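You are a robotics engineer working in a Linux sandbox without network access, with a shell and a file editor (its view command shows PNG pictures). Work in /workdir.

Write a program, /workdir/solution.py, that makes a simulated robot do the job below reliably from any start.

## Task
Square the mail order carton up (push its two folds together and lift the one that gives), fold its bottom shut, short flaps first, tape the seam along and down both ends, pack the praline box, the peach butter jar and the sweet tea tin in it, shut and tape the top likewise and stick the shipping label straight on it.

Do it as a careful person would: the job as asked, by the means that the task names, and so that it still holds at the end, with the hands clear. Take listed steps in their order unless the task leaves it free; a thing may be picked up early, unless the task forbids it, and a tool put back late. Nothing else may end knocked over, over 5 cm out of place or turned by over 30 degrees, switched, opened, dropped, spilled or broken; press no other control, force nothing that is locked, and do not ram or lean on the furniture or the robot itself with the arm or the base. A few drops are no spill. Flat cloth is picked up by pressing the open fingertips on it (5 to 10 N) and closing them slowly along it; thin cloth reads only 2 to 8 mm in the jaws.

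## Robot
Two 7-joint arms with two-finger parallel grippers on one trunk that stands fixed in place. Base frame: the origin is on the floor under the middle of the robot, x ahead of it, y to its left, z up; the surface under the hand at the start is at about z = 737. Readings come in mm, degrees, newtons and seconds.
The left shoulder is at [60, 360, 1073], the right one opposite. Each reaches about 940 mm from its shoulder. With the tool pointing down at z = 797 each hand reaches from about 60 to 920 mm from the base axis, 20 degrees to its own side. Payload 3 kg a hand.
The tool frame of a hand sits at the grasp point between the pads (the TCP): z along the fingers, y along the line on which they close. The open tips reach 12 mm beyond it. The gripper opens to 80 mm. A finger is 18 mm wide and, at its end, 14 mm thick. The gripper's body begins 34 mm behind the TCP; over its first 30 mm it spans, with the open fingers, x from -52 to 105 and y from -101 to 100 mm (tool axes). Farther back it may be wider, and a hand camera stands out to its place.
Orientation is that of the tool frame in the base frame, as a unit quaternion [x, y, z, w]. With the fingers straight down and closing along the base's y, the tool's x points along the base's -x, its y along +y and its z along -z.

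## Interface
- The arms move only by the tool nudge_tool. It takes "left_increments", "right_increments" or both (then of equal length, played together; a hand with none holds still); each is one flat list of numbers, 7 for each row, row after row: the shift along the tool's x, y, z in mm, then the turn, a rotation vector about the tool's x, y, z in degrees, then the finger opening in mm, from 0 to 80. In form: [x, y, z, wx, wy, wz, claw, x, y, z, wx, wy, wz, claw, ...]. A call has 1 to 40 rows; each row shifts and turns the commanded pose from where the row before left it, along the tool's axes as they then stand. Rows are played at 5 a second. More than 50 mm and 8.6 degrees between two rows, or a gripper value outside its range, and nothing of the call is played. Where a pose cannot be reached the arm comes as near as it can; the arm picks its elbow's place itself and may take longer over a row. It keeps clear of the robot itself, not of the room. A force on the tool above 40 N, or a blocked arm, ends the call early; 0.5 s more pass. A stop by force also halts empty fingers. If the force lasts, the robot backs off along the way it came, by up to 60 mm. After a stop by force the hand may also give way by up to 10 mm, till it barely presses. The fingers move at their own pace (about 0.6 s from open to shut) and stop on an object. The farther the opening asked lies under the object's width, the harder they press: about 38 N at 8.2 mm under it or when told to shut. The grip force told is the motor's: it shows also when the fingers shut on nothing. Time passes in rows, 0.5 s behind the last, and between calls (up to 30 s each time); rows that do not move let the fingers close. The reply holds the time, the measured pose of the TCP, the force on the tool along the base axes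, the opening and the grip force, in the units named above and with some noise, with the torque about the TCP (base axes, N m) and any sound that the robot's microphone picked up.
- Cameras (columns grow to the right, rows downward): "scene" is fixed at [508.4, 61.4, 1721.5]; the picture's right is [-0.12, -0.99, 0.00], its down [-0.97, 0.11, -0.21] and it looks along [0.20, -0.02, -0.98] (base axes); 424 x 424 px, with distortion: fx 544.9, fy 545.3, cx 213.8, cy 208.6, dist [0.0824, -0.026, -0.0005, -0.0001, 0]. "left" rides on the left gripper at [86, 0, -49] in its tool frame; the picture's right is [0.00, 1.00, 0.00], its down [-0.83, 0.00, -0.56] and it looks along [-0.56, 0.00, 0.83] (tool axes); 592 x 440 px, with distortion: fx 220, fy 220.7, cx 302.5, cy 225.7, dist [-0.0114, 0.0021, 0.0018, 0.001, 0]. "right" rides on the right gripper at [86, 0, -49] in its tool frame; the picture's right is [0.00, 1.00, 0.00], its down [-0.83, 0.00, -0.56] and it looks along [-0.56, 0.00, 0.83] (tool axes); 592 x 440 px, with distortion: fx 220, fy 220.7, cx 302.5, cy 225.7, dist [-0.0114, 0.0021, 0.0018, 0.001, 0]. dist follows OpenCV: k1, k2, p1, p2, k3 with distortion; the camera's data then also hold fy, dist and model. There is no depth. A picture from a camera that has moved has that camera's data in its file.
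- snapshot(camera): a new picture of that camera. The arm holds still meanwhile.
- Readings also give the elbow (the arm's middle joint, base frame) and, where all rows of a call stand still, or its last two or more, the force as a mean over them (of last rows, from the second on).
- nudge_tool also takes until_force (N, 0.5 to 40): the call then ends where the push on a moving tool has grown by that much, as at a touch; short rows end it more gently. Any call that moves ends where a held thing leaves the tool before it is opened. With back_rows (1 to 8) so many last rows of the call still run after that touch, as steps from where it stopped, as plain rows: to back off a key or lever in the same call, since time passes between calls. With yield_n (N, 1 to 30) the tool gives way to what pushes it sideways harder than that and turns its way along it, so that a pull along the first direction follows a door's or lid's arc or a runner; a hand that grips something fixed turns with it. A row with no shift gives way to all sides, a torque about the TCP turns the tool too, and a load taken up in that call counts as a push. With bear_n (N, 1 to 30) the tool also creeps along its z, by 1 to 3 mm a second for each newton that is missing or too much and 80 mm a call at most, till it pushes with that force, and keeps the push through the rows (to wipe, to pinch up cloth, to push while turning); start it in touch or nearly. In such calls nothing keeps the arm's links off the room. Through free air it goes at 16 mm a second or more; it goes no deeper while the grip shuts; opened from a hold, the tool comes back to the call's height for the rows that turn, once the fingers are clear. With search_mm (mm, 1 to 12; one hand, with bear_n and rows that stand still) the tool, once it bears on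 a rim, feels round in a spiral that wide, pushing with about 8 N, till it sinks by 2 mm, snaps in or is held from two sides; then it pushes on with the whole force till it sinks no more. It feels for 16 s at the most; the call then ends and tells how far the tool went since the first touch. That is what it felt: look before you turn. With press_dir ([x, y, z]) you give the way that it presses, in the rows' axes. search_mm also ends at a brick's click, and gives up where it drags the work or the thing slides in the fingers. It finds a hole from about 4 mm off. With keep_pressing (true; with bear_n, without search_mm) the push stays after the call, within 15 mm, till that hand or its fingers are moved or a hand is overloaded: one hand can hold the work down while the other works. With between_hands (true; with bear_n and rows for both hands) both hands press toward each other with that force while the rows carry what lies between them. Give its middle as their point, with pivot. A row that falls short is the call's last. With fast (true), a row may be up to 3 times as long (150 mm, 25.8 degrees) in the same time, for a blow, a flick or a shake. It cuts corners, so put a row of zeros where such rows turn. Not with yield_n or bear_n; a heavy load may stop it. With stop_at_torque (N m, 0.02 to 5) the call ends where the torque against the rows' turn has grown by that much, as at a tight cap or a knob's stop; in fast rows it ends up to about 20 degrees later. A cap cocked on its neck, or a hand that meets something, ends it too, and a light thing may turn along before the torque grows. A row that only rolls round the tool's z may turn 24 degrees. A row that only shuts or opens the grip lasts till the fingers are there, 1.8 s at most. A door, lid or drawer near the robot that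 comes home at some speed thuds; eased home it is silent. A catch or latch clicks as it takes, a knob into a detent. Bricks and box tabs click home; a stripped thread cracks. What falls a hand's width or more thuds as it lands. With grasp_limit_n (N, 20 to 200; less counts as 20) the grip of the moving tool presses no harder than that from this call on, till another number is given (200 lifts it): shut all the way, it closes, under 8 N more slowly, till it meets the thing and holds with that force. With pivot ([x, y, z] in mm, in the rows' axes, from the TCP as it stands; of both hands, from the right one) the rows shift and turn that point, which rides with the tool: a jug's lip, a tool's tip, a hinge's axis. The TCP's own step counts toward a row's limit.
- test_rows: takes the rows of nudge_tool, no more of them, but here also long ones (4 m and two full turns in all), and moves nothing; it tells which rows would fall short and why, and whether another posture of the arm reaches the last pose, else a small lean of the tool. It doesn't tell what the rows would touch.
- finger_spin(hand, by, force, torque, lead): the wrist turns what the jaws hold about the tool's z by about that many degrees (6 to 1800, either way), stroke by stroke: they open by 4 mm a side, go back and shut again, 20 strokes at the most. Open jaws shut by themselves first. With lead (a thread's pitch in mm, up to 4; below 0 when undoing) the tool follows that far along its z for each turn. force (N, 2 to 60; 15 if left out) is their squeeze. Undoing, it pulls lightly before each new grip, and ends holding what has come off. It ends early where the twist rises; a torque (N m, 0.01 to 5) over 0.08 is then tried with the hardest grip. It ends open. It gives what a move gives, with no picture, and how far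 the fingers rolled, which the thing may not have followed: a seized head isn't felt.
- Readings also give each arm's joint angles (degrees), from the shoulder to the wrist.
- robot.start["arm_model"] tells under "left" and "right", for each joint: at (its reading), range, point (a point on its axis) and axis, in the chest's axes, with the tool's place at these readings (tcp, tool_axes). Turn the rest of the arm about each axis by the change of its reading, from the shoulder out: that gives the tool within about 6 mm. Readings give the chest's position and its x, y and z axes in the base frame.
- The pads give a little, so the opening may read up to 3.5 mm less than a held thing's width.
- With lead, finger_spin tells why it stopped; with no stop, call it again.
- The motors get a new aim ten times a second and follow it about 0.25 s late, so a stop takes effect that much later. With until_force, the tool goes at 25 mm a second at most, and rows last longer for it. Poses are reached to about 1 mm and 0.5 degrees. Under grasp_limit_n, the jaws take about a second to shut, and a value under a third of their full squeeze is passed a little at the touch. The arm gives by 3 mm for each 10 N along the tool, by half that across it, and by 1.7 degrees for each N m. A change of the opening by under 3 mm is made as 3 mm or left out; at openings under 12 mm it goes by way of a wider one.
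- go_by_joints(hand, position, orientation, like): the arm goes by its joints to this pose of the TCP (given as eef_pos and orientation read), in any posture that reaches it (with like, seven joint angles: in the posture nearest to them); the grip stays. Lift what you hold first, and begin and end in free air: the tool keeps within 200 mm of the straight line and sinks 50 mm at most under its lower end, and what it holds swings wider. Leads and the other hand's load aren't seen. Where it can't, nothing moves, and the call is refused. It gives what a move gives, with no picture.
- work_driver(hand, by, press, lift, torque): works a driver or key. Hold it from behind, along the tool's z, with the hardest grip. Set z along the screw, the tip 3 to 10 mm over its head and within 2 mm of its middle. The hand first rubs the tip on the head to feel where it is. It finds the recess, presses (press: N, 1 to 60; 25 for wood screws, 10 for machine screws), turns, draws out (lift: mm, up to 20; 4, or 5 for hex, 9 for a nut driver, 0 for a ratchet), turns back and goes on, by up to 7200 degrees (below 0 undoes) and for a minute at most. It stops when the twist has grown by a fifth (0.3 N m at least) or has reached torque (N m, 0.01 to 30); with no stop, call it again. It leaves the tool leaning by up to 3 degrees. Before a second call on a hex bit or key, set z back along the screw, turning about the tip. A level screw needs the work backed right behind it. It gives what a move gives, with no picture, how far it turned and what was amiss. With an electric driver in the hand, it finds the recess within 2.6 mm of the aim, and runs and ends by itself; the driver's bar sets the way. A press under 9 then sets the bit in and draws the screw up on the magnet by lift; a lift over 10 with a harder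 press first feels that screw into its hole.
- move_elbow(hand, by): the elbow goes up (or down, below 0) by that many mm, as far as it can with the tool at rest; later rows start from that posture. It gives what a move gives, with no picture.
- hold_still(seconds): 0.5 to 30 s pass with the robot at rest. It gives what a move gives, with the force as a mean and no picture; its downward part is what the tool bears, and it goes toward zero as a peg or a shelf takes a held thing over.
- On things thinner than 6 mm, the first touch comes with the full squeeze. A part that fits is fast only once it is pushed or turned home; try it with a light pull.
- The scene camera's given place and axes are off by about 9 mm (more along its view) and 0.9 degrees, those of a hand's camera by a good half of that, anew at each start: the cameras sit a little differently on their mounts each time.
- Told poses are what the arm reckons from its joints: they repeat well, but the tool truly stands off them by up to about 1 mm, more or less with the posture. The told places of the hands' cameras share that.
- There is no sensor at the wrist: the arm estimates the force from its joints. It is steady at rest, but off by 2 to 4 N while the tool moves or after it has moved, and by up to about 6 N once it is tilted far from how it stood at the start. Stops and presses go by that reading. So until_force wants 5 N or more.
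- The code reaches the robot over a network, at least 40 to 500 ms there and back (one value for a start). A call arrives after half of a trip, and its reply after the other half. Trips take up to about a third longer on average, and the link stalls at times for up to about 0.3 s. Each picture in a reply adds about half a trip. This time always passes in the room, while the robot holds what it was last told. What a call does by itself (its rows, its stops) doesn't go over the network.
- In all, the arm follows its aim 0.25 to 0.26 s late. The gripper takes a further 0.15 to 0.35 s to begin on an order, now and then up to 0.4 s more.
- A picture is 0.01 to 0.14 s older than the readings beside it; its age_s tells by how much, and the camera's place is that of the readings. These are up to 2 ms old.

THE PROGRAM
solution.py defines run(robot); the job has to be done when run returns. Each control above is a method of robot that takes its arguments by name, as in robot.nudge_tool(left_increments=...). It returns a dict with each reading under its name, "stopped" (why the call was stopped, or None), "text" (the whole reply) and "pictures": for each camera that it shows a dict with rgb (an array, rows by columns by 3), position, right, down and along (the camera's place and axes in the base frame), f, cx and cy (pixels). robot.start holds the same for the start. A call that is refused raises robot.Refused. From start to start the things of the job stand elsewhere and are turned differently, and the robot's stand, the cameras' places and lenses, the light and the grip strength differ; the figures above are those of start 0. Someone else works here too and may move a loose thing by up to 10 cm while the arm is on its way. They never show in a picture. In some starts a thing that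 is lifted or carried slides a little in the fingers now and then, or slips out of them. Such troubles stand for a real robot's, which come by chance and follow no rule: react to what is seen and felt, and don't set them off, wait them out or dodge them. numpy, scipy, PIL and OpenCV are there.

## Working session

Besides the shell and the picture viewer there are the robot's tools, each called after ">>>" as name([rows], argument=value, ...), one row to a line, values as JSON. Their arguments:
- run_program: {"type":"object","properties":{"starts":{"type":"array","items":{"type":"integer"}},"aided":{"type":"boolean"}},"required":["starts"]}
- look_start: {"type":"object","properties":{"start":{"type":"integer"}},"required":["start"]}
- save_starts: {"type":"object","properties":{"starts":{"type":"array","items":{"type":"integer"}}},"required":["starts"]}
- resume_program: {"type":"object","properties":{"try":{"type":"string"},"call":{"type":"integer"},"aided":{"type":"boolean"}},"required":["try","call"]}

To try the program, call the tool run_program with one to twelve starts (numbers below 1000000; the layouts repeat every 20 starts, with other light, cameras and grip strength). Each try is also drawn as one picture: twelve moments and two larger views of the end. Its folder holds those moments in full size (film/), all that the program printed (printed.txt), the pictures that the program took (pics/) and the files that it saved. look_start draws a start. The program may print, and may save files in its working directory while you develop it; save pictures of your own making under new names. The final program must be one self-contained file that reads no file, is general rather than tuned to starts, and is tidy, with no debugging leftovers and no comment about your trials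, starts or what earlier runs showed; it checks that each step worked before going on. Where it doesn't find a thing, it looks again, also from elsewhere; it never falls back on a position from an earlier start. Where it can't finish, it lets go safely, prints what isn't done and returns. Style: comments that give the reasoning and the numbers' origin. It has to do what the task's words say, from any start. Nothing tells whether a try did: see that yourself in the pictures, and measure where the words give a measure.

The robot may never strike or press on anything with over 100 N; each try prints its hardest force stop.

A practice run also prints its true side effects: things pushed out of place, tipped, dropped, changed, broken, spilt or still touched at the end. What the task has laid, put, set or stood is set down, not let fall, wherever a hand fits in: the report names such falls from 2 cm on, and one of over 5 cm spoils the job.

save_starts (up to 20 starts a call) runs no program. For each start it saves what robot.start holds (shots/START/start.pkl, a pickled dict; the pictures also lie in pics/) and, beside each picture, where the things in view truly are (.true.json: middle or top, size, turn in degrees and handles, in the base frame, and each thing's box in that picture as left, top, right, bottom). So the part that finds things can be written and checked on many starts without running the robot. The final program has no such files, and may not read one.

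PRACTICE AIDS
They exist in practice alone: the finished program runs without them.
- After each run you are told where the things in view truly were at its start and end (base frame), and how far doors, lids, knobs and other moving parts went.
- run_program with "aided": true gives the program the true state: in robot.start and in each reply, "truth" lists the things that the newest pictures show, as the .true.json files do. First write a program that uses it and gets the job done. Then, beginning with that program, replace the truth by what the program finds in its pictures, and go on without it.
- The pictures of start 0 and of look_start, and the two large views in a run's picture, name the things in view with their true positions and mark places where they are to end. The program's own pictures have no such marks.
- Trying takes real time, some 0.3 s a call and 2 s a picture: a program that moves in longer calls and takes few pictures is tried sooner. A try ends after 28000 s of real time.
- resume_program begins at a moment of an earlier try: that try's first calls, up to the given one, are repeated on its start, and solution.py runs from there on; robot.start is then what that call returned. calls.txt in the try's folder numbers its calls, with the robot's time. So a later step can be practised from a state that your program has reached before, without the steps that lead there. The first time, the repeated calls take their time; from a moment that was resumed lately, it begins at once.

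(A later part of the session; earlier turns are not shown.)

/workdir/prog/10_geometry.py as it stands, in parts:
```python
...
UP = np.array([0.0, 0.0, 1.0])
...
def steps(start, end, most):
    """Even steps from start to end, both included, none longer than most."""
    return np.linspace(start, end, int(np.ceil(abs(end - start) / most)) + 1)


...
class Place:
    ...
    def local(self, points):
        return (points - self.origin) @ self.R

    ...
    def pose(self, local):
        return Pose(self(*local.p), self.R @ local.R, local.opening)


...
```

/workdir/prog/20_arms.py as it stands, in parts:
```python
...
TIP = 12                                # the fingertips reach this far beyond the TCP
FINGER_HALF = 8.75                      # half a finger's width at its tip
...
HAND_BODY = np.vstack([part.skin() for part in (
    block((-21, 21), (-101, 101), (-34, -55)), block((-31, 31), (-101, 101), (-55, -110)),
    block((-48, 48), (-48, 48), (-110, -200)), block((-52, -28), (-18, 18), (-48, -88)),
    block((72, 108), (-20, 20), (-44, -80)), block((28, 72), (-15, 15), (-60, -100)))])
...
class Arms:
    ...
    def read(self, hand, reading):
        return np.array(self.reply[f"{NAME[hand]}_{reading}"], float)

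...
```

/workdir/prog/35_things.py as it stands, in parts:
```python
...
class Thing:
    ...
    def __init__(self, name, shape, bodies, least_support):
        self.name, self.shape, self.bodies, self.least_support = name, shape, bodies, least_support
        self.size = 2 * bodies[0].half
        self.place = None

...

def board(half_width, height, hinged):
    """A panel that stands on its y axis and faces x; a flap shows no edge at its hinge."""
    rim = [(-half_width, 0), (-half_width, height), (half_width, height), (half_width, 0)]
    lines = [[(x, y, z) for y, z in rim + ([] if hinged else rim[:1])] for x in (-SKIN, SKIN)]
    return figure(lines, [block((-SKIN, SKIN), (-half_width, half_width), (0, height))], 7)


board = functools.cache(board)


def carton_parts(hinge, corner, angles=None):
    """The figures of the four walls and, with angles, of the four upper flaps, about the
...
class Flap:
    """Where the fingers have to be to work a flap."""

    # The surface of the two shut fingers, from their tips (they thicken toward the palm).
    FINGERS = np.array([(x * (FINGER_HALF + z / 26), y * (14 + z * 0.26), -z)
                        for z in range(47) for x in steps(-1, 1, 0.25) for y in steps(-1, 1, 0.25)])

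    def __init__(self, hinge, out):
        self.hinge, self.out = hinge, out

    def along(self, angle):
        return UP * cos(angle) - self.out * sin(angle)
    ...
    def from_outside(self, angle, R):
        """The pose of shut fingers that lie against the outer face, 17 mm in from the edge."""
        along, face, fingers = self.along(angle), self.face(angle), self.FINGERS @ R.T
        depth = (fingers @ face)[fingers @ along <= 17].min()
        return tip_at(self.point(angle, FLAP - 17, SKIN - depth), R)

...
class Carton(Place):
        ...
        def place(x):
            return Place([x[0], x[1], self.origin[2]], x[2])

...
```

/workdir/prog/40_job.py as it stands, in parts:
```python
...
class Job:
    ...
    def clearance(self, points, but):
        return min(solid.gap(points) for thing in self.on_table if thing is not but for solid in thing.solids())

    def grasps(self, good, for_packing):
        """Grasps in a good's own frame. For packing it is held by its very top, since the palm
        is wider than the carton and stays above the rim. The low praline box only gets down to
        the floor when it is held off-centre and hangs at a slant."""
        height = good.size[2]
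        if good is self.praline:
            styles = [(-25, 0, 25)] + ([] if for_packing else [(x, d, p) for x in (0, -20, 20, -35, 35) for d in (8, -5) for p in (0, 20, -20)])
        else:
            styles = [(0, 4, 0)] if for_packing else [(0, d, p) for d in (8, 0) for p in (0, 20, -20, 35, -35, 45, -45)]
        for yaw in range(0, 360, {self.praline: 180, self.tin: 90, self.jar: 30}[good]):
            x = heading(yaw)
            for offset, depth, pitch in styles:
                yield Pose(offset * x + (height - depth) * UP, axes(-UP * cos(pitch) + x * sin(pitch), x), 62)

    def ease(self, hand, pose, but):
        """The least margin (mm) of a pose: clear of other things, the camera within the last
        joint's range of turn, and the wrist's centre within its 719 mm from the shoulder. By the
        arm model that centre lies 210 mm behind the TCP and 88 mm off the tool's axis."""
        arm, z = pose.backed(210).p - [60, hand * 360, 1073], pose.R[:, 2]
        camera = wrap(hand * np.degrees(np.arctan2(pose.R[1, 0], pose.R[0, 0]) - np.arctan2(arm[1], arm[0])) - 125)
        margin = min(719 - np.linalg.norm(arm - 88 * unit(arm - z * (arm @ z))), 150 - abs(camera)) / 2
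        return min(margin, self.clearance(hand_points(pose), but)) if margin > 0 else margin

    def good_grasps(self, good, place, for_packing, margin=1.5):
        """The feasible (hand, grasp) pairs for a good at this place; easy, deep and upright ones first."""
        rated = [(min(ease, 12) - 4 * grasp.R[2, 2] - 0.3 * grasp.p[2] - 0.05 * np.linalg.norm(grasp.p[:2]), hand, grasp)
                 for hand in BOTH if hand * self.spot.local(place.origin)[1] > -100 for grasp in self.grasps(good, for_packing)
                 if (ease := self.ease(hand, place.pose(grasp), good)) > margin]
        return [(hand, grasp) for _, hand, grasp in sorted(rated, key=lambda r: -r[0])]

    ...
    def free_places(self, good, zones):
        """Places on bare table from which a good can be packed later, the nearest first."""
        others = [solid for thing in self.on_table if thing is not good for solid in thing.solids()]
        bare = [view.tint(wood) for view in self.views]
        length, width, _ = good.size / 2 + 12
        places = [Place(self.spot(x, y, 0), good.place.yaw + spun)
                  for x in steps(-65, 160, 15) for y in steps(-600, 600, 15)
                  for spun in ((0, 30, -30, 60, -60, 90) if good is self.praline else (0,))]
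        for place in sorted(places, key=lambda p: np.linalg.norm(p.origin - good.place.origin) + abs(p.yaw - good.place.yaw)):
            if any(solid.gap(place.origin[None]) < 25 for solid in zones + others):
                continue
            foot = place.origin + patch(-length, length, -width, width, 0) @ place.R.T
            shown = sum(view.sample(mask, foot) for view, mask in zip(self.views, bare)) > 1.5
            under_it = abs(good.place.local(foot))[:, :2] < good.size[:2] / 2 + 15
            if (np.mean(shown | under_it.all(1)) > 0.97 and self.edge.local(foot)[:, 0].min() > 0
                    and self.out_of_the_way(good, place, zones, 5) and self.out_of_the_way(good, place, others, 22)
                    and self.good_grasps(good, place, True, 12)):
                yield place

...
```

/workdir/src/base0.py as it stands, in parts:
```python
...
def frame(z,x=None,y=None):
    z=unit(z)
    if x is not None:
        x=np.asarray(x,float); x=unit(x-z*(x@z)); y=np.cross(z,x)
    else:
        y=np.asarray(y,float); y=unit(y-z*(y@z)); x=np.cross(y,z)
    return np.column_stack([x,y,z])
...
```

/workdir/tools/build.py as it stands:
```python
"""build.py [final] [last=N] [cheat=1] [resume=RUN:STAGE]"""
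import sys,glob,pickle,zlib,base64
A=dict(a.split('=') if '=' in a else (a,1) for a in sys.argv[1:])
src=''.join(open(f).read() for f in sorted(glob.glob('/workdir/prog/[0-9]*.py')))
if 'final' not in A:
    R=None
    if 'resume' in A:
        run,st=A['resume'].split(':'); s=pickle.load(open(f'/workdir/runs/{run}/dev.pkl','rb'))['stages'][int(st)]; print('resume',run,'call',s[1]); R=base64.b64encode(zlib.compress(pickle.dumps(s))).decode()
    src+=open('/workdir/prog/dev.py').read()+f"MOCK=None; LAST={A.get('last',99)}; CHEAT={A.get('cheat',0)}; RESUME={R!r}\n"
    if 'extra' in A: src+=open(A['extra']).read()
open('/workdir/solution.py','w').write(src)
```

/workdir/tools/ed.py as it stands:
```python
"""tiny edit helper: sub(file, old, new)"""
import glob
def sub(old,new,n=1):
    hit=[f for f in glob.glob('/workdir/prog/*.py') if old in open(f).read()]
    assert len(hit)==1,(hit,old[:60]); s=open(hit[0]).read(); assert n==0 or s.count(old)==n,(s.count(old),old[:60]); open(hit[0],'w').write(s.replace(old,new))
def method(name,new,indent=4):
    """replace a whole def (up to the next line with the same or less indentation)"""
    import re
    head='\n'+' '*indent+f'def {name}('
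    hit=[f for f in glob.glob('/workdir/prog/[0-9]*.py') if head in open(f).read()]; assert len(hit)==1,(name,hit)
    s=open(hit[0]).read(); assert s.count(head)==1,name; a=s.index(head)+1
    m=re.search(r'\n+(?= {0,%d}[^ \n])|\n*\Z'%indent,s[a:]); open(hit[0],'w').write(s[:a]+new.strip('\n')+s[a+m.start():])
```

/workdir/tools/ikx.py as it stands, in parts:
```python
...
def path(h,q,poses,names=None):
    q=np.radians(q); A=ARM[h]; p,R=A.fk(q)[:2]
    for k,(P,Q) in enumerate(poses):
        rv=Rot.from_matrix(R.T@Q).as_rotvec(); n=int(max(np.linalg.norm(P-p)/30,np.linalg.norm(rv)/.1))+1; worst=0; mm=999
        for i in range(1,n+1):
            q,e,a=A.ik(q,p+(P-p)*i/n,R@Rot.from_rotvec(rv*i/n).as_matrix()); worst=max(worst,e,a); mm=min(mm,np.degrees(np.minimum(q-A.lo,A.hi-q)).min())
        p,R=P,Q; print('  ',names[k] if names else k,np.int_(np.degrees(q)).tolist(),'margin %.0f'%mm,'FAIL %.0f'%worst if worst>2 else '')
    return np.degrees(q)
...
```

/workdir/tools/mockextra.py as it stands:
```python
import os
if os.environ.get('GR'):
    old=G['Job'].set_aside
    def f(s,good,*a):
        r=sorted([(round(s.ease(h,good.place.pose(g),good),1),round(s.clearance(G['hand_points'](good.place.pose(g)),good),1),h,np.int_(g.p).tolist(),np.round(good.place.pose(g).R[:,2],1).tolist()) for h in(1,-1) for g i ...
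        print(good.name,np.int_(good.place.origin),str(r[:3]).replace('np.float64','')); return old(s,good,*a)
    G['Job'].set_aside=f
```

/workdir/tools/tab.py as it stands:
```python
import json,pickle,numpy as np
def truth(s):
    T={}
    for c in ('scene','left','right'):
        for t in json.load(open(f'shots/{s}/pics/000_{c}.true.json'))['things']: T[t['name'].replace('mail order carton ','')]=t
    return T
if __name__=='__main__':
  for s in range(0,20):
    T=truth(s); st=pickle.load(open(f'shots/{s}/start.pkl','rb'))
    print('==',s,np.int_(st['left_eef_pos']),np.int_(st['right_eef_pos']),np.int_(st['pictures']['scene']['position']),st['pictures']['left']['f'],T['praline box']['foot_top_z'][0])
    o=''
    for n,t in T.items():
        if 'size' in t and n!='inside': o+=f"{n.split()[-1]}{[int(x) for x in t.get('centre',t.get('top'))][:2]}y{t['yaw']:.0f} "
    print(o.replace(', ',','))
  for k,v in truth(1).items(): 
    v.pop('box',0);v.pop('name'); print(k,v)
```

```bash
cd /workdir && python - <<'E'
import sys; sys.path.insert(0,'tools')
from ed import *
sub("(0, 20, -20, 35, -35, 45, -45)","(0, 20, -20, 35, -35, 45, -45, 55)")
sub("self.spot.local(place.origin)[1] > -100","self.spot.local(place.origin)[1] > -160")
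E
export OMP_NUM_THREADS=1 && python tools/build.py cheat=1 && python tools/mock2.py 18 2 2>&1 | sed 's/ q\[[-0-9,]*\]//g; s/SHORT stick_label[^;]*;\?//g' | cut -c1-230
```

```text
L18 spot [674, -56] t10 == FAILED Trouble('there is no room for the sweet tea tin') ['make_room:982', 'f:69', 'set_aside:1024', 'take:939', 'choose:1022'] | 
L2 spot [666, -5] t708 == DONE | aside tin [-100,263] 0; aside jar [1,-78] 0; aside box [-26,-5] 0
```

```bash
cd /workdir && export OMP_NUM_THREADS=1; GR=1 python tools/mock2.py 18 | cut -c1-250 | head -1; grep -c short tmp/m18/log.txt
```

```text
L18 spot [674, -56] t10 == FAILED Trouble('there is no room for the sweet tea tin') ['make_room:982', 'f:6', 'f:69', 'set_aside:1024', 'take:939', 'choose:1022'] | 
0
```

```bash
cd /workdir && export OMP_NUM_THREADS=1; sed -i "s/''));/''),flush=True);/; s/r\[:3\]/r[:5]/" tools/mockextra.py; GR=1 python tools/mock2.py 18 | cut -c1-350 | head -1
```

```text
sweet tea tin [866  63 733] [((-0.6), (-3.6), 1, [0, 0, 67], [0.2, -0.3, -0.9]), ((-1.2), (13.8), 1, [0, 0, 67], [0.6, 0.5, -0.6]), ((-1.2), (-9.2), 1, [0, 0, 59], [0.2, -0.3, -0.9]), ((-1.9), (13.8), -1, [0, 0, 67], [0.6, 0.5, -0.6]), ((-2.1), (13.8), 1, [0, 0, 59], [0.6, 0.5, -0.6])]
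```

```bash
cd /workdir && sed -i 's/150 - abs(camera)) \/ 2/163 - abs(camera)) \/ 2/' prog/40_job.py; export OMP_NUM_THREADS=1 && python tools/build.py cheat=1 && python tools/mock2.py 2>&1 | sed 's/ q\[[-0-9,]*\]//g; s/SHORT stick_label[^;]*;\?//g' | grep -E "FAIL|HIT|SHORT|^L18" | cut -c1-200
```

```text
L1 spot [655, -51] t692 == DONE | aside tin [4,14] 0; aside box [2,125] 0; SHORT fold_top:1264 right 4mm 1d; SHORT fold_top:1266 right 70mm 18d; SHORT fold_top:1268 right 80mm 21d; SHORT see_box:872 r
L11 spot [631, -18] t695 == DONE | aside jar [-39,-83] 0; aside box [5,31] 0; SHORT fold_top:1264 right 8mm 2d; SHORT fold_top:1266 right 64mm 17d; SHORT fold_top:1268 right 75mm 20d; SHORT see_box:87
L18 spot [674, -56] t10 == FAILED Trouble('there is no room for the sweet tea tin') ['make_room:982', 'f:69', 'set_aside:1024', 'take:939', 'choose:1022'] | 
```

```bash
cd /workdir && export OMP_NUM_THREADS=1; cat > tools/mockextra.py <<'E'
import os
if os.environ.get('GR'):
    old=G['Job'].set_aside
    def f(s,good,*a):
        for g in s.grasps(good,False):
            P=good.place.pose(g); pts=G['hand_points'](P); k=np.argmin([s.clearance(p[None],good) for p in pts])
            if P.R[0,2]>.1 and P.R[1,2]<0 and g.p[2]>60: print(np.round(P.R[:,2],1),round(P.R[2,0],1),round(s.ease(1,P,good),1),round(s.clearance(pts,good),1),np.int_((pts[k]-P.p)@P.R),flush=True)
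        return old(s,good,*a)
    G['Job'].set_aside=f
E
GR=1 python tools/mock2.py 18 | cut -c1-150
```

```text
[ 0.2 -0.3 -0.9] -0.3 -0.6 -3.6 [108  19 -44]
[ 0.4 -0.4 -0.8] -0.6 -19.5 -19.5 [ 95  19 -44]
[ 0.5 -0.5 -0.7] -0.7 -19.1 -19.1 [ 84  20 -55]
[ 0.2 -0.3 -0.9] 0.3 -0.6 2.5 [ -9 -57 -14]
[ 0.4 -0.4 -0.8] 0.6 -0.6 -0.6 [ -9 -56 -14]
[ 0.5 -0.5 -0.7] 0.7 -3.8 -3.8 [-52 -17 -58]
[ 0.5 -0.6 -0.6] 0.8 -9.6 -9.6 [-52 -18 -67]
L18 spot [674, -56] t10 == FAILED Trouble('there is no room for the sweet tea tin') ['make_room:982', 'f:8', 'f:69', 'set_aside:1024', 'take:939', 'ch
```

```bash
cd /workdir && python - <<'E'
import sys; sys.path.insert(0,'tools')
from ed import *
method('hand_points','''
def finger_points(opening):
    """Points in the two fingers, which thicken from their tips to the palm, in the tool frame."""
    return np.array([(x * (FINGER_HALF + back / 26), side * (opening / 2 + y * (14 + 0.26 * back)), TIP - back)
                     for back in range(47) for side in BOTH for x in steps(-1, 1, 0.5) for y in steps(0, 1, 0.25)])


def hand_points(pose):
    return pose.p + np.vstack([HAND_BODY, finger_points(pose.opening)]) @ pose.R.T
''',0)
sub("def finger_points","@functools.cache\ndef finger_points")
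s=open('prog/35_things.py').read(); a=s.index("    # The surface of the two shut fingers"); b=s.index("    def __init__(self, hinge, out)")
open('prog/35_things.py','w').write(s[:a]+s[b:])
sub("self.FINGERS @ R.T","(finger_points(0) - TIP * UP) @ R.T")
sub("\n\nboard = functools.cache(board)\n",""); sub("def board(","@functools.cache\ndef board(")
E
rm tools/mockextra.py; export OMP_NUM_THREADS=1 && python tools/build.py cheat=1 && python tools/mock2.py 2>&1 | sed 's/ q\[[-0-9,]*\]//g; s/SHORT stick_label[^;]*;\?//g' | grep -E "FAIL|HIT|^L18" | cut -c1-200
```

```text
L18 spot [674, -56] t10 == FAILED Trouble('there is no room for the sweet tea tin') ['make_room:979', 'f:69', 'set_aside:1021', 'take:936', 'choose:1019'] | 
```

```bash
cd /workdir && python - <<'E'
import sys; sys.path.insert(0,'tools')
from ed import *
sub("for spun in ((0, 30, -30, 60, -60, 90) if good is self.praline else (0,))]","for spun in (0, 30, -30, 60, -60)]")
E
export OMP_NUM_THREADS=1 && python tools/build.py cheat=1 && python tools/mock2.py 2>&1 | sed 's/ q\[[-0-9,]*\]//g; s/SHORT stick_label[^;]*;\?//g' | grep -E "FAIL|HIT|^L18" | cut -c1-200
```

```text
L18 spot [674, -56] t10 == FAILED Trouble('there is no room for the sweet tea tin') ['make_room:979', 'f:69', 'set_aside:1021', 'take:936', 'choose:1019'] | 
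```

```bash
cd /workdir && export OMP_NUM_THREADS=1; cat > tools/mockextra.py <<'E'
old=G['Job'].set_aside
def f(s,good,*a):
    for g in s.grasps(good,False):
        P=good.place.pose(g); pts=G['hand_points'](P); k=np.argmin([s.clearance(p[None],good) for p in pts])
        if P.R[0,2]>.1 and P.R[1,2]<0 and g.p[2]>60 and P.R[2,0]>0: print(np.round(P.R[:,2],1),round(s.ease(1,P,good),1),round(s.clearance(pts,good),1),np.int_((pts[k]-P.p)@P.R),flush=True)
    print(len(list(s.free_places(good,*a))),flush=True)
    return old(s,good,*a)
G['Job'].set_aside=f
E
python tools/mock2.py 18 | cut -c1-150; grep -c short tmp/m18/log.txt; rm tools/mockextra.py
```

```text
[ 0.2 -0.3 -0.9] -0.6 5.5 [ -9 -52 -14]
[ 0.4 -0.4 -0.8] 1.5 1.5 [-51 -17 -47]
[ 0.5 -0.5 -0.7] -3.8 -3.8 [-52 -17 -58]
[ 0.5 -0.6 -0.6] -9.6 -9.6 [-52 -18 -67]
563
L18 spot [674, -56] t10 == FAILED Trouble('there is no room for the sweet tea tin') ['make_room:979', 'f:7', 'f:69', 'set_aside:1021', 'take:936', 'ch
0
```

```bash
cd /workdir && sed -i 's/(0, 20, -20, 35, -35, 45, -45, 55)/(0, 14, -14, 28, -28, 42, -42)/' prog/40_job.py; export OMP_NUM_THREADS=1 && python tools/build.py cheat=1 && python tools/mock2.py 2>&1 | sed 's/ q\[[-0-9,]*\]//g; s/SHORT stick_label[^;]*;\?//g' | grep -E "FAIL|HIT|^L18" | cut -c1-200
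```

```text
L18 spot [674, -56] t719 == DONE | aside tin [-107,226] 30; aside jar [139,-220] 0; aside box [3,0] 60;    
```

>>> run_program(starts=[0,2,9,10,11,15,18], aided=true)

```text
start 0: the program ran to its end; ended at 104 s after 60 calls; force stops 1, the hardest at 40 N; side effects: mo carton right is still touched; mo carton back is still touched; mo carton left is still touched; picture: runs/052_start0/film.png
truly, at the start (base frame, mm): praline box middle [664.0, 274.0, 757.0], turned -36.0 degrees; mail order carton inside top [691.0, 16.0, 810.0], turned -108.0 degrees; peach butter jar middle [596.0, -358.0, 770.0], turned -73.0 degrees; sweet tea tin middle [669.0, 162.0, 770.0], turned 84.0 degrees; shipping label middle [783.0, 249.0, 812.0], turned -105.0 degrees; mail order carton back wall middle [691.0, -131.0, 748.0], turned to 178.0 degrees (shut 90.0, open 0.0); mail order carton right bottom flap middle [604.0, -135.0, 741.0], turned to -0.0 degrees (shut 90.0, open 0.0); mail order carton back bottom flap middle [609.0, -105.0, 748.0], turned to 0.0 degrees (shut 90.0, open 0.0); mail order carton back top flap middle [774.0, -157.0, 748.0], turned to 0.0 degrees (shut 90.0, open 0.0); red tape gun middle [757.0, -391.0, 766.0], turned 30.0 degrees; mail order carton left bottom flap middle [664.0, 56.0, 745.0], turned to 0.0 degrees (shut 90.0, open 0.0); mail order carton front bottom flap middle [651.0, 28.0, 739.0], turned to 0.0 degrees (shut 90.0, open 0.0); label feeder middle [813.0, 241.0, 774.0], turned -105.0 degrees; mail order carton left wall middle [743.0, 31.0, 745.0], turned to 2.0 degrees (shut 90.0, open 0.0); mail order carton front top flap middle [816.0, -24.0, 739.0], turned to 0.0 degrees (shut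 90.0, open 0.0); mail order carton left top flap middle [821.0, 6.0, 745.0], turned to 0.0 degrees (shut 90.0, open 0.0)
truly, at the end (base frame, mm): mail order carton middle [649.0, -24.0, 740.0], turned -94.0 degrees; praline box middle [665.0, 276.0, 757.0], turned -6.0 degrees; mail order carton inside top [605.0, -20.0, 811.0], turned -94.0 degrees; peach butter jar middle [596.0, -358.0, 770.0], turned -73.0 degrees; sweet tea tin middle [715.0, 347.0, 770.0], turned 83.0 degrees; shipping label middle [783.0, 249.0, 812.0], turned -105.0 degrees; mail order carton left wall middle [653.0, 28.0, 791.0], turned to 44.3 degrees (shut 90.0, open 0.0); mail order carton right wall middle [639.0, -175.0, 790.0], turned to 44.3 degrees (shut 90.0, open 0.0); mail order carton left bottom flap middle [570.0, 33.0, 791.0], turned to -0.0 degrees (shut 90.0, open 0.0); mail order carton right bottom flap middle [557.0, -169.0, 790.0], turned to -0.0 degrees (shut 90.0, open 0.0); mail order carton back wall middle [642.0, -123.0, 842.0], turned to 135.7 degrees (shut 90.0, open 0.0); mail order carton back bottom flap middle [556.0, -117.0, 842.0], turned to -0.0 degrees (shut 90.0, open 0.0); mail order carton front bottom flap middle [563.0, -18.0, 740.0], turned to 0.0 degrees (shut 90.0, open 0.0); mail order carton left top flap middle [735.0, 22.0, 791.0], turned to -0.0 degrees (shut 90.0, open 0.0); mail order carton right top flap middle [721.0, -180.0, 790.0], turned to -0.0 degrees (shut 90.0, open 0.0); mail order carton back top flap middle [729.0, -129.0, 842.0], turned to -0.0 degrees (shut 90.0, open 0.0)
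truly, parts that move: mail order carton back wall turns from 90 (shut) to 0 (open) degrees: 178 at the start, 135.7 to 178 on the way, 135.7 at the end; mail order carton right bottom flap turns from 90 (shut) to 0 (open) degrees: -0 at the start, -0 to -0 on the way, -0 at the end; mail order carton back bottom flap turns from 90 (shut) to 0 (open) degrees: 0 at the start, 0 to 0 on the way, -0 at the end; mail order carton back top flap turns from 90 (shut) to 0 (open) degrees: 0 at the start, 0 to 0 on the way, -0 at the end; mail order carton left bottom flap turns from 90 (shut) to 0 (open) degrees: 0 at the start, 0 to 0 on the way, -0 at the end; mail order carton front bottom flap turns from 90 (shut) to 0 (open) degrees: 0 at the start, 0 to 0 on the way, 0 at the end; mail order carton left wall turns from 90 (shut) to 0 (open) degrees: 2 at the start, 2 to 44.3 on the way, 44.3 at the end; mail order carton front top flap turns from 90 (shut) to 0 (open) degrees: 0 at the start, 0 to 0 on the way, 0 at the end

start 2: the program ran to its end; ended at 157 s after 74 calls; force stops 1, the hardest at 40 N; side effects: mo carton back is still touched; mo carton left is still touched; picture: runs/052_start2/film.png
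truly, at the start (base frame, mm): mail order carton middle [701.0, 49.0, 742.0], turned -100.0 degrees; praline box middle [691.0, 300.0, 760.0], turned -85.0 degrees; mail order carton inside top [657.0, 57.0, 813.0], turned -100.0 degrees; peach butter jar middle [626.0, -241.0, 773.0], turned -58.0 degrees; sweet tea tin middle [908.0, 158.0, 773.0], turned -66.0 degrees; shipping label middle [835.0, 303.0, 815.0], turned -77.0 degrees; mail order carton back bottom flap middle [591.0, -73.0, 751.0], turned to 0.0 degrees (shut 90.0, open 0.0); mail order carton back wall middle [676.0, -88.0, 751.0], turned to 178.0 degrees (shut 90.0, open 0.0); mail order carton left bottom flap middle [625.0, 94.0, 748.0], turned to 0.0 degrees (shut 90.0, open 0.0); mail order carton back top flap middle [760.0, -104.0, 751.0], turned to 0.0 degrees (shut 90.0, open 0.0); mail order carton front bottom flap middle [616.0, 65.0, 742.0], turned to 0.0 degrees (shut 90.0, open 0.0); mail order carton left wall middle [706.0, 79.0, 748.0], turned to 2.0 degrees (shut 90.0, open 0.0); label feeder middle [865.0, 310.0, 777.0], turned -77.0 degrees
truly, at the end (base frame, mm): mail order carton middle [652.0, -5.0, 743.0], turned -93.0 degrees; praline box middle [678.0, 277.0, 760.0], turned -85.0 degrees; mail order carton inside top [608.0, -2.0, 815.0], turned -93.0 degrees; peach butter jar middle [629.0, -320.0, 773.0], turned -58.0 degrees; sweet tea tin middle [760.0, 392.0, 773.0], turned -66.0 degrees; shipping label middle [835.0, 303.0, 815.0], turned -77.0 degrees; mail order carton left wall middle [655.0, 47.0, 795.0], turned to 44.4 degrees (shut 90.0, open 0.0); mail order carton right wall middle [643.0, -156.0, 794.0], turned to 44.4 degrees (shut 90.0, open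 0.0); mail order carton left bottom flap middle [573.0, 52.0, 795.0], turned to 0.0 degrees (shut 90.0, open 0.0); mail order carton right bottom flap middle [561.0, -151.0, 795.0], turned to -0.0 degrees (shut 90.0, open 0.0); mail order carton back wall middle [646.0, -104.0, 846.0], turned to 135.6 degrees (shut 90.0, open 0.0); mail order carton back bottom flap middle [560.0, -99.0, 846.0], turned to 0.0 degrees (shut 90.0, open 0.0); mail order carton front bottom flap middle [566.0, 0.0, 744.0], turned to 0.1 degrees (shut 90.0, open 0.0); mail order carton left top flap middle [738.0, 42.0, 795.0], turned to -0.0 degrees (shut 90.0, open 0.0); mail order carton right top flap middle [725.0, -161.0, 794.0], turned to -0.0 degrees (shut 90.0, open 0.0); mail order carton back top flap middle [733.0, -109.0, 846.0], turned to -0.0 degrees (shut 90.0, open 0.0)
truly, parts that move: mail order carton back bottom flap turns from 90 (shut) to 0 (open) degrees: 0 at the start, 0 to 0 on the way, 0 at the end; mail order carton back wall turns from 90 (shut) to 0 (open) degrees: 178 at the start, 135.5 to 178 on the way, 135.6 at the end; mail order carton left bottom flap turns from 90 (shut) to 0 (open) degrees: 0 at the start, 0 to 0 on the way, 0 at the end; mail order carton back top flap turns from 90 (shut) to 0 (open) degrees: 0 at the start, 0 to 0 on the way, -0 at the end; mail order carton front bottom flap turns from 90 (shut) to 0 (open) degrees: 0 at the start, 0 to 0.1 on the way, 0.1 at the end; mail order carton left wall turns from 90 (shut) to 0 (open) degrees: 2 at the start, 2 to 44.5 on the way, 44.4 at the end; mail order carton left top flap turns from 90 (shut) to 0 (open) degrees: 0 at the start, 0 to 0 on the way, -0 at the end; mail order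 carton front top flap turns from 90 (shut) to 0 (open) degrees: 0 at the start, 0 to 0 on the way, 0 at the end

start 9: the program ran to its end; ended at 79 s after 54 calls; force stops 1, the hardest at 88 N; side effects: mo tea is still touched; picture: runs/052_start9/film.png
truly, at the start (base frame, mm): mail order carton middle [658.0, -44.0, 732.0], turned -80.0 degrees; praline box middle [661.0, 230.0, 751.0], turned 129.0 degrees; mail order carton inside top [614.0, -52.0, 804.0], turned -80.0 degrees; peach butter jar middle [564.0, -373.0, 764.0], turned -75.0 degrees; sweet tea tin middle [656.0, 125.0, 764.0], turned 102.0 degrees; shipping label middle [800.0, 130.0, 806.0], turned -52.0 degrees; mail order carton back bottom flap middle [598.0, -197.0, 741.0], turned to 0.0 degrees (shut 90.0, open 0.0); mail order carton back wall middle [683.0, -182.0, 741.0], turned to 178.0 degrees (shut 90.0, open 0.0); label feeder middle [825.0, 149.0, 768.0], turned -52.0 degrees; mail order carton front bottom flap middle [573.0, -60.0, 732.0], turned to 0.0 degrees (shut 90.0, open 0.0); mail order carton left wall middle [653.0, -15.0, 739.0], turned to 2.0 degrees (shut 90.0, open 0.0); mail order carton left bottom flap middle [571.0, -29.0, 739.0], turned to 0.0 degrees (shut 90.0, open 0.0); mail order carton back top flap middle [768.0, -167.0, 741.0], turned to 0.0 degrees (shut 90.0, open 0.0); mail order carton left top flap middle [734.0, 0.0, 739.0], turned to 0.0 degrees (shut 90.0, open 0.0); red tape gun middle [775.0, -469.0, 760.0], turned -8.0 degrees; mail order carton front top flap middle [743.0, -29.0, 732.0], turned to 0.0 degrees (shut 90.0, open 0.0)
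truly, at the end (base frame, mm): praline box middle [661.0, 230.0, 751.0], turned 129.0 degrees; peach butter jar middle [564.0, -373.0, 764.0], turned -75.0 degrees; sweet tea tin middle [575.0, 207.0, 764.0], turned 102.0 degrees; shipping label middle [800.0, 130.0, 806.0], turned -52.0 degrees; mail order carton back wall middle [683.0, -182.0, 741.0], turned to 178.0 degrees (shut 90.0, open 0.0); mail order carton back bottom flap middle [598.0, -197.0, 741.0], turned to 0.0 degrees (shut 90.0, open 0.0); mail order carton back top flap middle [768.0, -167.0, 741.0], turned to 0.0 degrees (shut 90.0, open 0.0); mail order carton front bottom flap middle [573.0, -60.0, 732.0], turned to 0.0 degrees (shut 90.0, open 0.0); mail order carton left wall middle [653.0, -15.0, 739.0], turned to 2.0 degrees (shut 90.0, open 0.0); mail order carton left bottom flap middle [571.0, -29.0, 739.0], turned to 0.0 degrees (shut 90.0, open 0.0); mail order carton front top flap middle [743.0, -29.0, 732.0], turned to 0.0 degrees (shut 90.0, open 0.0); mail order carton left top flap middle [734.0, 0.0, 739.0], turned to 0.0 degrees (shut 90.0, open 0.0); label feeder middle [825.0, 149.0, 768.0], turned -52.0 degrees; red tape gun middle [775.0, -469.0, 760.0], turned -8.0 degrees; carton leaflet middle [1063.0, -91.0, 863.0], turned -85.0 degrees
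truly, parts that move: mail order carton back bottom flap turns from 90 (shut) to 0 (open) degrees: 0 at the start, 0 to 0 on the way, 0 at the end; mail order carton back wall turns from 90 (shut) to 0 (open) degrees: 178 at the start, 178 to 178 on the way, 178 at the end; mail order carton front bottom flap turns from 90 (shut) to 0 (open) degrees: 0 at the start, 0 to 0 on the way, 0 at the end; mail order carton left wall turns from 90 (shut) to 0 (open) degrees: 2 at the start, 2 to 2 on the way, 2 at the end; mail order carton left bottom flap turns from 90 (shut) to 0 (open) degrees: 0 at the start, 0 to 0 on the way, 0 at the end; mail order carton back top flap turns from 90 (shut) to 0 (open) degrees: 0 at the start, 0 to 0 on the way, 0 at the end; mail order carton left top flap turns from 90 (shut) to 0 (open) degrees: 0 at the start, 0 to 0 on the way, 0 at the end; mail order carton front top flap turns from 90 (shut) to 0 (open) degrees: 0 at the start, 0 to 0 on the way, 0 at the end

start 10: the program ran to its end; ended at 144 s after 83 calls; force stops 1, the hardest at 40 N; side effects: mo tea is still touched; picture: runs/052_start10/film.png
truly, at the start (base frame, mm): mail order carton middle [674.0, -92.0, 741.0], turned -72.0 degrees; praline box middle [744.0, 168.0, 759.0], turned 96.0 degrees; mail order carton inside top [632.0, -106.0, 813.0], turned -72.0 degrees; peach butter jar middle [615.0, -374.0, 772.0], turned -83.0 degrees; sweet tea tin middle [658.0, 138.0, 773.0], turned -104.0 degrees; shipping label middle [845.0, 151.0, 814.0], turned -103.0 degrees; label feeder middle [875.0, 144.0, 777.0], turned -103.0 degrees; mail order carton back bottom flap middle [636.0, -252.0, 750.0], turned to 0.0 degrees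 (shut 90.0, open 0.0); mail order carton left top flap middle [743.0, -38.0, 747.0], turned to 0.0 degrees (shut 90.0, open 0.0); mail order carton back wall middle [718.0, -225.0, 750.0], turned to 178.0 degrees (shut 90.0, open 0.0); mail order carton left wall middle [665.0, -63.0, 747.0], turned to 2.0 degrees (shut 90.0, open 0.0); mail order carton front bottom flap middle [592.0, -119.0, 741.0], turned to 0.0 degrees (shut 90.0, open 0.0); mail order carton left bottom flap middle [586.0, -89.0, 747.0], turned to 0.0 degrees (shut 90.0, open 0.0); mail order carton front top flap middle [756.0, -65.0, 741.0], turned to 0.0 degrees (shut 90.0, open 0.0); mail order carton back top flap middle [800.0, -198.0, 750.0], turned to 0.0 degrees (shut 90.0, open 0.0); red tape gun middle [699.0, -491.0, 768.0], turned 6.0 degrees
truly, at the end (base frame, mm): praline box middle [751.0, 256.0, 759.0], turned 66.0 degrees; mail order carton inside top [632.0, -106.0, 813.0], turned -72.0 degrees; peach butter jar middle [565.0, -420.0, 772.0], turned -83.0 degrees; sweet tea tin middle [655.0, 190.0, 773.0], turned -104.0 degrees; shipping label middle [845.0, 151.0, 814.0], turned -103.0 degrees; mail order carton back wall middle [718.0, -225.0, 750.0], turned to 178.0 degrees (shut 90.0, open 0.0); mail order carton back bottom flap middle [636.0, -252.0, 750.0], turned to 0.0 degrees (shut 90.0, open 0.0); mail order carton back top flap middle [800.0, -197.0, 750.0], turned to 0.0 degrees (shut 90.0, open 0.0); mail order carton front bottom flap middle [592.0, -119.0, 741.0], turned to 0.0 degrees (shut 90.0, open 0.0); mail order carton left wall middle [665.0, -63.0, 747.0], turned to 2.0 degrees (shut 90.0, open 0.0); mail order carton left bottom flap middle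 [586.0, -89.0, 747.0], turned to 0.0 degrees (shut 90.0, open 0.0); mail order carton front top flap middle [756.0, -65.0, 741.0], turned to 0.0 degrees (shut 90.0, open 0.0); mail order carton left top flap middle [743.0, -37.0, 747.0], turned to 0.0 degrees (shut 90.0, open 0.0); red tape gun middle [699.0, -491.0, 768.0], turned 6.0 degrees; label feeder middle [875.0, 144.0, 777.0], turned -103.0 degrees; carton leaflet middle [1019.0, -274.0, 872.0], turned -100.0 degrees
truly, parts that move: mail order carton back bottom flap turns from 90 (shut) to 0 (open) degrees: 0 at the start, 0 to 0 on the way, 0 at the end; mail order carton left top flap turns from 90 (shut) to 0 (open) degrees: 0 at the start, 0 to 0 on the way, 0 at the end; mail order carton back wall turns from 90 (shut) to 0 (open) degrees: 178 at the start, 178 to 178 on the way, 178 at the end; mail order carton left wall turns from 90 (shut) to 0 (open) degrees: 2 at the start, 2 to 2 on the way, 2 at the end; mail order carton front bottom flap turns from 90 (shut) to 0 (open) degrees: 0 at the start, 0 to 0 on the way, 0 at the end; mail order carton left bottom flap turns from 90 (shut) to 0 (open) degrees: 0 at the start, 0 to 0 on the way, 0 at the end; mail order carton front top flap turns from 90 (shut) to 0 (open) degrees: 0 at the start, 0 to 0 on the way, 0 at the end; mail order carton back top flap turns from 90 (shut) to 0 (open) degrees: 0 at the start, 0 to 0 on the way, 0 at the end

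start 11: the program ran to its end; ended at 441 s after 188 calls; force stops 0; side effects: none; picture: runs/052_start11/film.png
truly, at the start (base frame, mm): mail order carton middle [681.0, 27.0, 741.0], turned -93.0 degrees; praline box middle [756.0, 266.0, 759.0], turned 66.0 degrees; mail order carton inside top [636.0, 30.0, 813.0], turned -93.0 degrees; peach butter jar middle [665.0, -250.0, 772.0], turned -52.0 degrees; sweet tea tin middle [643.0, 231.0, 773.0], turned 11.0 degrees; shipping label middle [870.0, 201.0, 814.0], turned -121.0 degrees; mail order carton back bottom flap middle [586.0, -107.0, 750.0], turned to 0.0 degrees (shut 90.0, open 0.0); mail order carton back wall middle [673.0, -112.0, 750.0], turned to 178.0 degrees (shut 90.0, open 0.0); mail order carton left bottom flap middle [600.0, 62.0, 747.0], turned to 0.0 degrees (shut 90.0, open 0.0); mail order carton front bottom flap middle [595.0, 32.0, 741.0], turned to 0.0 degrees (shut 90.0, open 0.0); mail order carton back top flap middle [759.0, -117.0, 750.0], turned to 0.0 degrees (shut 90.0, open 0.0); mail order carton left wall middle [683.0, 57.0, 747.0], turned to 2.0 degrees (shut 90.0, open 0.0); red tape gun middle [760.0, -376.0, 768.0], turned 7.0 degrees
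truly, at the end (base frame, mm): mail order carton middle [646.0, -79.0, 861.0], turned -8.0 degrees; praline box middle [759.0, 287.0, 759.0], turned 66.0 degrees; mail order carton inside top [655.0, -8.0, 905.0], turned -8.0 degrees; peach butter jar middle [623.0, -333.0, 772.0], turned -51.0 degrees; sweet tea tin middle [643.0, 231.0, 773.0], turned 11.0 degrees; shipping label middle [870.0, 201.0, 814.0], turned -121.0 degrees; mail order carton front bottom flap middle [651.0, -44.0, 911.0], turned to 90.3 degrees (shut 90.0, open 0.0); mail order carton back bottom flap middle [661.0, 28.0, 911.0], turned to 90.3 degrees (shut 90.0, open 0.0); mail order carton left bottom flap middle [590.0, 1.0, 908.0], turned to 90.0 degrees (shut 90.0, open 0.0); mail order carton right bottom flap middle [721.0, -17.0, 908.0], turned to 90.0 degrees (shut 90.0, open 0.0); mail order carton back wall middle [665.0, 63.0, 861.0], turned to 90.2 degrees (shut 90.0, open 0.0); mail order carton left wall middle [555.0, 6.0, 861.0], turned to 89.8 degrees (shut 90.0, open 0.0); mail order carton right wall middle [757.0, -21.0, 861.0], turned to 89.8 degrees (shut 90.0, open 0.0); mail order carton front top flap middle [646.0, -78.0, 774.0], turned to 0.7 degrees (shut 90.0, open 0.0); mail order carton back top flap middle [665.0, 63.0, 774.0], turned to 1.0 degrees (shut 90.0, open 0.0); mail order carton left top flap middle [555.0, 6.0, 778.0], turned to 0.1 degrees (shut 90.0, open 0.0)
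truly, parts that move: mail order carton back bottom flap turns from 90 (shut) to 0 (open) degrees: 0 at the start, -2.4 to 90.3 on the way, 90.3 at the end; mail order carton back wall turns from 90 (shut) to 0 (open) degrees: 178 at the start, 45 to 178 on the way, 90.2 at the end; mail order carton left bottom flap turns from 90 (shut) to 0 (open) degrees: 0 at the start, 0 to 100.1 on the way, 90 at the end; mail order carton front bottom flap turns from 90 (shut) to 0 (open) degrees: 0 at the start, -1.5 to 90.3 on the way, 90.3 at the end; mail order carton back top flap turns from 90 (shut) to 0 (open) degrees: 0 at the start, 0 to 9.6 on the way, 1 at the end; mail order carton left wall turns from 90 (shut) to 0 (open) degrees: 2 at the start, 2 to 135 on the way, 89.8 at the end; mail order carton left top flap turns from 90 (shut) to 0 (open) degrees: 0 at the start, 0 to 0.1 on the way, 0.1 at the end; mail order carton front top flap turns from 90 (shut) to 0 (open) degrees: 0 at the start, -0.1 to 1.6 on the way, 0.7 at the end

start 15: the program ran to its end; ended at 323 s after 151 calls; force stops 0; side effects: mo carton back bottom is still touched; mo carton front bottom is still touched; mo gun is still touched; picture: runs/052_start15/film.png
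truly, at the start (base frame, mm): mail order carton middle [741.0, 34.0, 747.0], turned -94.0 degrees; praline box middle [756.0, 223.0, 765.0], turned 118.0 degrees; mail order carton inside top [697.0, 37.0, 819.0], turned -94.0 degrees; peach butter jar middle [736.0, -243.0, 778.0], turned -81.0 degrees; sweet tea tin middle [747.0, 339.0, 779.0], turned -155.0 degrees; shipping label middle [847.0, 235.0, 820.0], turned -89.0 degrees; mail order carton back bottom flap middle [646.0, -100.0, 756.0], turned to 0.0 degrees (shut 90.0, open 0.0); mail order carton right bottom flap middle [648.0, -130.0, 749.0], turned to -0.0 degrees (shut 90.0, open 0.0); mail order carton back wall middle [732.0, -105.0, 756.0], turned to 178.0 degrees (shut 90.0, open 0.0); mail order carton front bottom flap middle [655.0, 40.0, 747.0], turned to 0.0 degrees (shut 90.0, open 0.0); mail order carton left bottom flap middle [661.0, 70.0, 753.0], turned to 0.0 degrees (shut 90.0, open 0.0); mail order carton left wall middle [743.0, 64.0, 753.0], turned to 2.0 degrees (shut 90.0, open 0.0); mail order carton back top flap middle [818.0, -111.0, 756.0], turned to 0.0 degrees (shut 90.0, open 0.0); label feeder middle [878.0, 235.0, 783.0], turned -89.0 degrees; mail order carton front top flap middle [827.0, 29.0, 747.0], turned to 0.0 degrees (shut 90.0, open 0.0); mail order carton left top flap middle [825.0, 59.0, 753.0], turned to 0.0 degrees (shut 90.0, open 0.0)
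truly, at the end (base frame, mm): mail order carton middle [706.0, -82.0, 867.0], turned 5.0 degrees; praline box middle [727.0, 248.0, 765.0], turned 178.0 degrees; mail order carton inside top [699.0, -11.0, 911.0], turned 5.0 degrees; peach butter jar middle [739.0, -324.0, 778.0], turned -81.0 degrees; sweet tea tin middle [747.0, 339.0, 779.0], turned -155.0 degrees; shipping label middle [847.0, 235.0, 820.0], turned -89.0 degrees; mail order carton left bottom flap middle [633.0, -17.0, 913.0], turned to 90.0 degrees (shut 90.0, open 0.0); red tape gun middle [904.0, -347.0, 1100.0], turned 6.0 degrees; mail order carton left wall middle [598.0, -20.0, 867.0], turned to 89.7 degrees (shut 90.0, open 0.0); mail order carton front bottom flap middle [702.0, -47.0, 917.0], turned to 90.3 degrees (shut 90.0, open 0.0); mail order carton back bottom flap middle [696.0, 25.0, 917.0], turned to 90.3 degrees (shut 90.0, open 0.0); mail order carton back wall middle [693.0, 61.0, 867.0], turned to 90.3 degrees (shut 90.0, open 0.0); mail order carton right bottom flap middle [765.0, -4.0, 913.0], turned to 90.0 degrees (shut 90.0, open 0.0); mail order carton front top flap middle [706.0, -81.0, 780.0], turned to 1.5 degrees (shut 90.0, open 0.0); mail order carton right wall middle [801.0, -1.0, 867.0], turned to 89.7 degrees (shut 90.0, open 0.0); mail order carton right top flap middle [801.0, -1.0, 784.0], turned to -0.0 degrees (shut 90.0, open 0.0)
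truly, parts that move: mail order carton back bottom flap turns from 90 (shut) to 0 (open) degrees: 0 at the start, -1.6 to 90.3 on the way, 90.3 at the end; mail order carton right bottom flap turns from 90 (shut) to 0 (open) degrees: -0 at the start, -0 to 100.1 on the way, 90 at the end; mail order carton back wall turns from 90 (shut) to 0 (open) degrees: 178 at the start, 46.6 to 178 on the way, 90.3 at the end; mail order carton front bottom flap turns from 90 (shut) to 0 (open) degrees: 0 at the start, -2 to 90.3 on the way, 90.3 at the end; mail order carton left bottom flap turns from 90 (shut) to 0 (open) degrees: 0 at the start, 0 to 98.7 on the way, 90 at the end; mail order carton left wall turns from 90 (shut) to 0 (open) degrees: 2 at the start, 2 to 133.4 on the way, 89.7 at the end; mail order carton back top flap turns from 90 (shut) to 0 (open) degrees: 0 at the start, 0 to 1.4 on the way, 1.2 at the end; mail order carton front top flap turns from 90 (shut) to 0 (open) degrees: 0 at the start, 0 to 2.3 on the way, 1.5 at the end

start 18: the program ran to its end; ended at 170 s after 98 calls; force stops 0; side effects: none; picture: runs/052_start18/film.png
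truly, at the start (base frame, mm): mail order carton middle [724.0, -71.0, 735.0], turned -82.0 degrees; praline box middle [696.0, 199.0, 753.0], turned 112.0 degrees; mail order carton inside top [680.0, -78.0, 806.0], turned -82.0 degrees; peach butter jar middle [605.0, -316.0, 766.0], turned -113.0 degrees; sweet tea tin middle [866.0, 63.0, 766.0], turned 40.0 degrees; shipping label middle [833.0, 190.0, 808.0], turned -104.0 degrees; mail order carton back bottom flap middle [659.0, -223.0, 743.0], turned to 0.0 degrees (shut 90.0, open 0.0); mail order carton left bottom flap middle [638.0, -54.0, 741.0], turned to 0.0 degrees (shut 90.0, open 0.0); mail order carton front bottom flap middle [638.0, -84.0, 735.0], turned to 0.0 degrees (shut 90.0, open 0.0); red tape gun middle [710.0, -413.0, 762.0], turned -6.0 degrees; mail order carton back wall middle [744.0, -210.0, 743.0], turned to 178.0 degrees (shut 90.0, open 0.0); mail order carton left wall middle [719.0, -42.0, 741.0], turned to 2.0 degrees (shut 90.0, open 0.0); label feeder middle [863.0, 183.0, 770.0], turned -104.0 degrees; mail order carton left top flap middle [801.0, -29.0, 741.0], turned to 0.0 degrees (shut 90.0, open 0.0)
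truly, at the end (base frame, mm): mail order carton middle [724.0, -71.0, 735.0], turned -82.0 degrees; praline box middle [664.0, 212.0, 753.0], turned 82.0 degrees; mail order carton inside top [680.0, -78.0, 806.0], turned -82.0 degrees; peach butter jar middle [571.0, -485.0, 766.0], turned -113.0 degrees; sweet tea tin middle [776.0, 292.0, 766.0], turned 70.0 degrees; shipping label middle [833.0, 190.0, 808.0], turned -104.0 degrees; mail order carton back bottom flap middle [659.0, -223.0, 743.0], turned to 0.0 degrees (shut 90.0, open 0.0); mail order carton left bottom flap middle [638.0, -54.0, 741.0], turned to 0.0 degrees (shut 90.0, open 0.0); mail order carton right bottom flap middle [667.0, -252.0, 737.0], turned to -0.0 degrees (shut 90.0, open 0.0); mail order carton front bottom flap middle [638.0, -84.0, 735.0], turned to 0.0 degrees (shut 90.0, open 0.0); mail order carton left wall middle [719.0, -42.0, 741.0], turned to 2.0 degrees (shut 90.0, open 0.0); mail order carton back wall middle [744.0, -210.0, 743.0], turned to 178.0 degrees (shut 90.0, open 0.0); red tape gun middle [710.0, -413.0, 762.0], turned -6.0 degrees
truly, parts that move: mail order carton back bottom flap turns from 90 (shut) to 0 (open) degrees: 0 at the start, 0 to 0 on the way, 0 at the end; mail order carton left bottom flap turns from 90 (shut) to 0 (open) degrees: 0 at the start, 0 to 0 on the way, 0 at the end; mail order carton front bottom flap turns from 90 (shut) to 0 (open) degrees: 0 at the start, 0 to 0 on the way, 0 at the end; mail order carton back wall turns from 90 (shut) to 0 (open) degrees: 178 at the start, 178 to 178 on the way, 178 at the end; mail order carton left wall turns from 90 (shut) to 0 (open) degrees: 2 at the start, 2 to 2 on the way, 2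 at the end; mail order carton left top flap turns from 90 (shut) to 0 (open) degrees: 0 at the start, 0 to 0 on the way, 0 at the end; mail order carton back top flap turns from 90 (shut) to 0 (open) degrees: 0 at the start, 0 to 0 on the way, 0 at the end; mail order carton front top flap turns from 90 (shut) to 0 (open) degrees: 0 at the start, 0 to 0 on the way, 0 at the end
```

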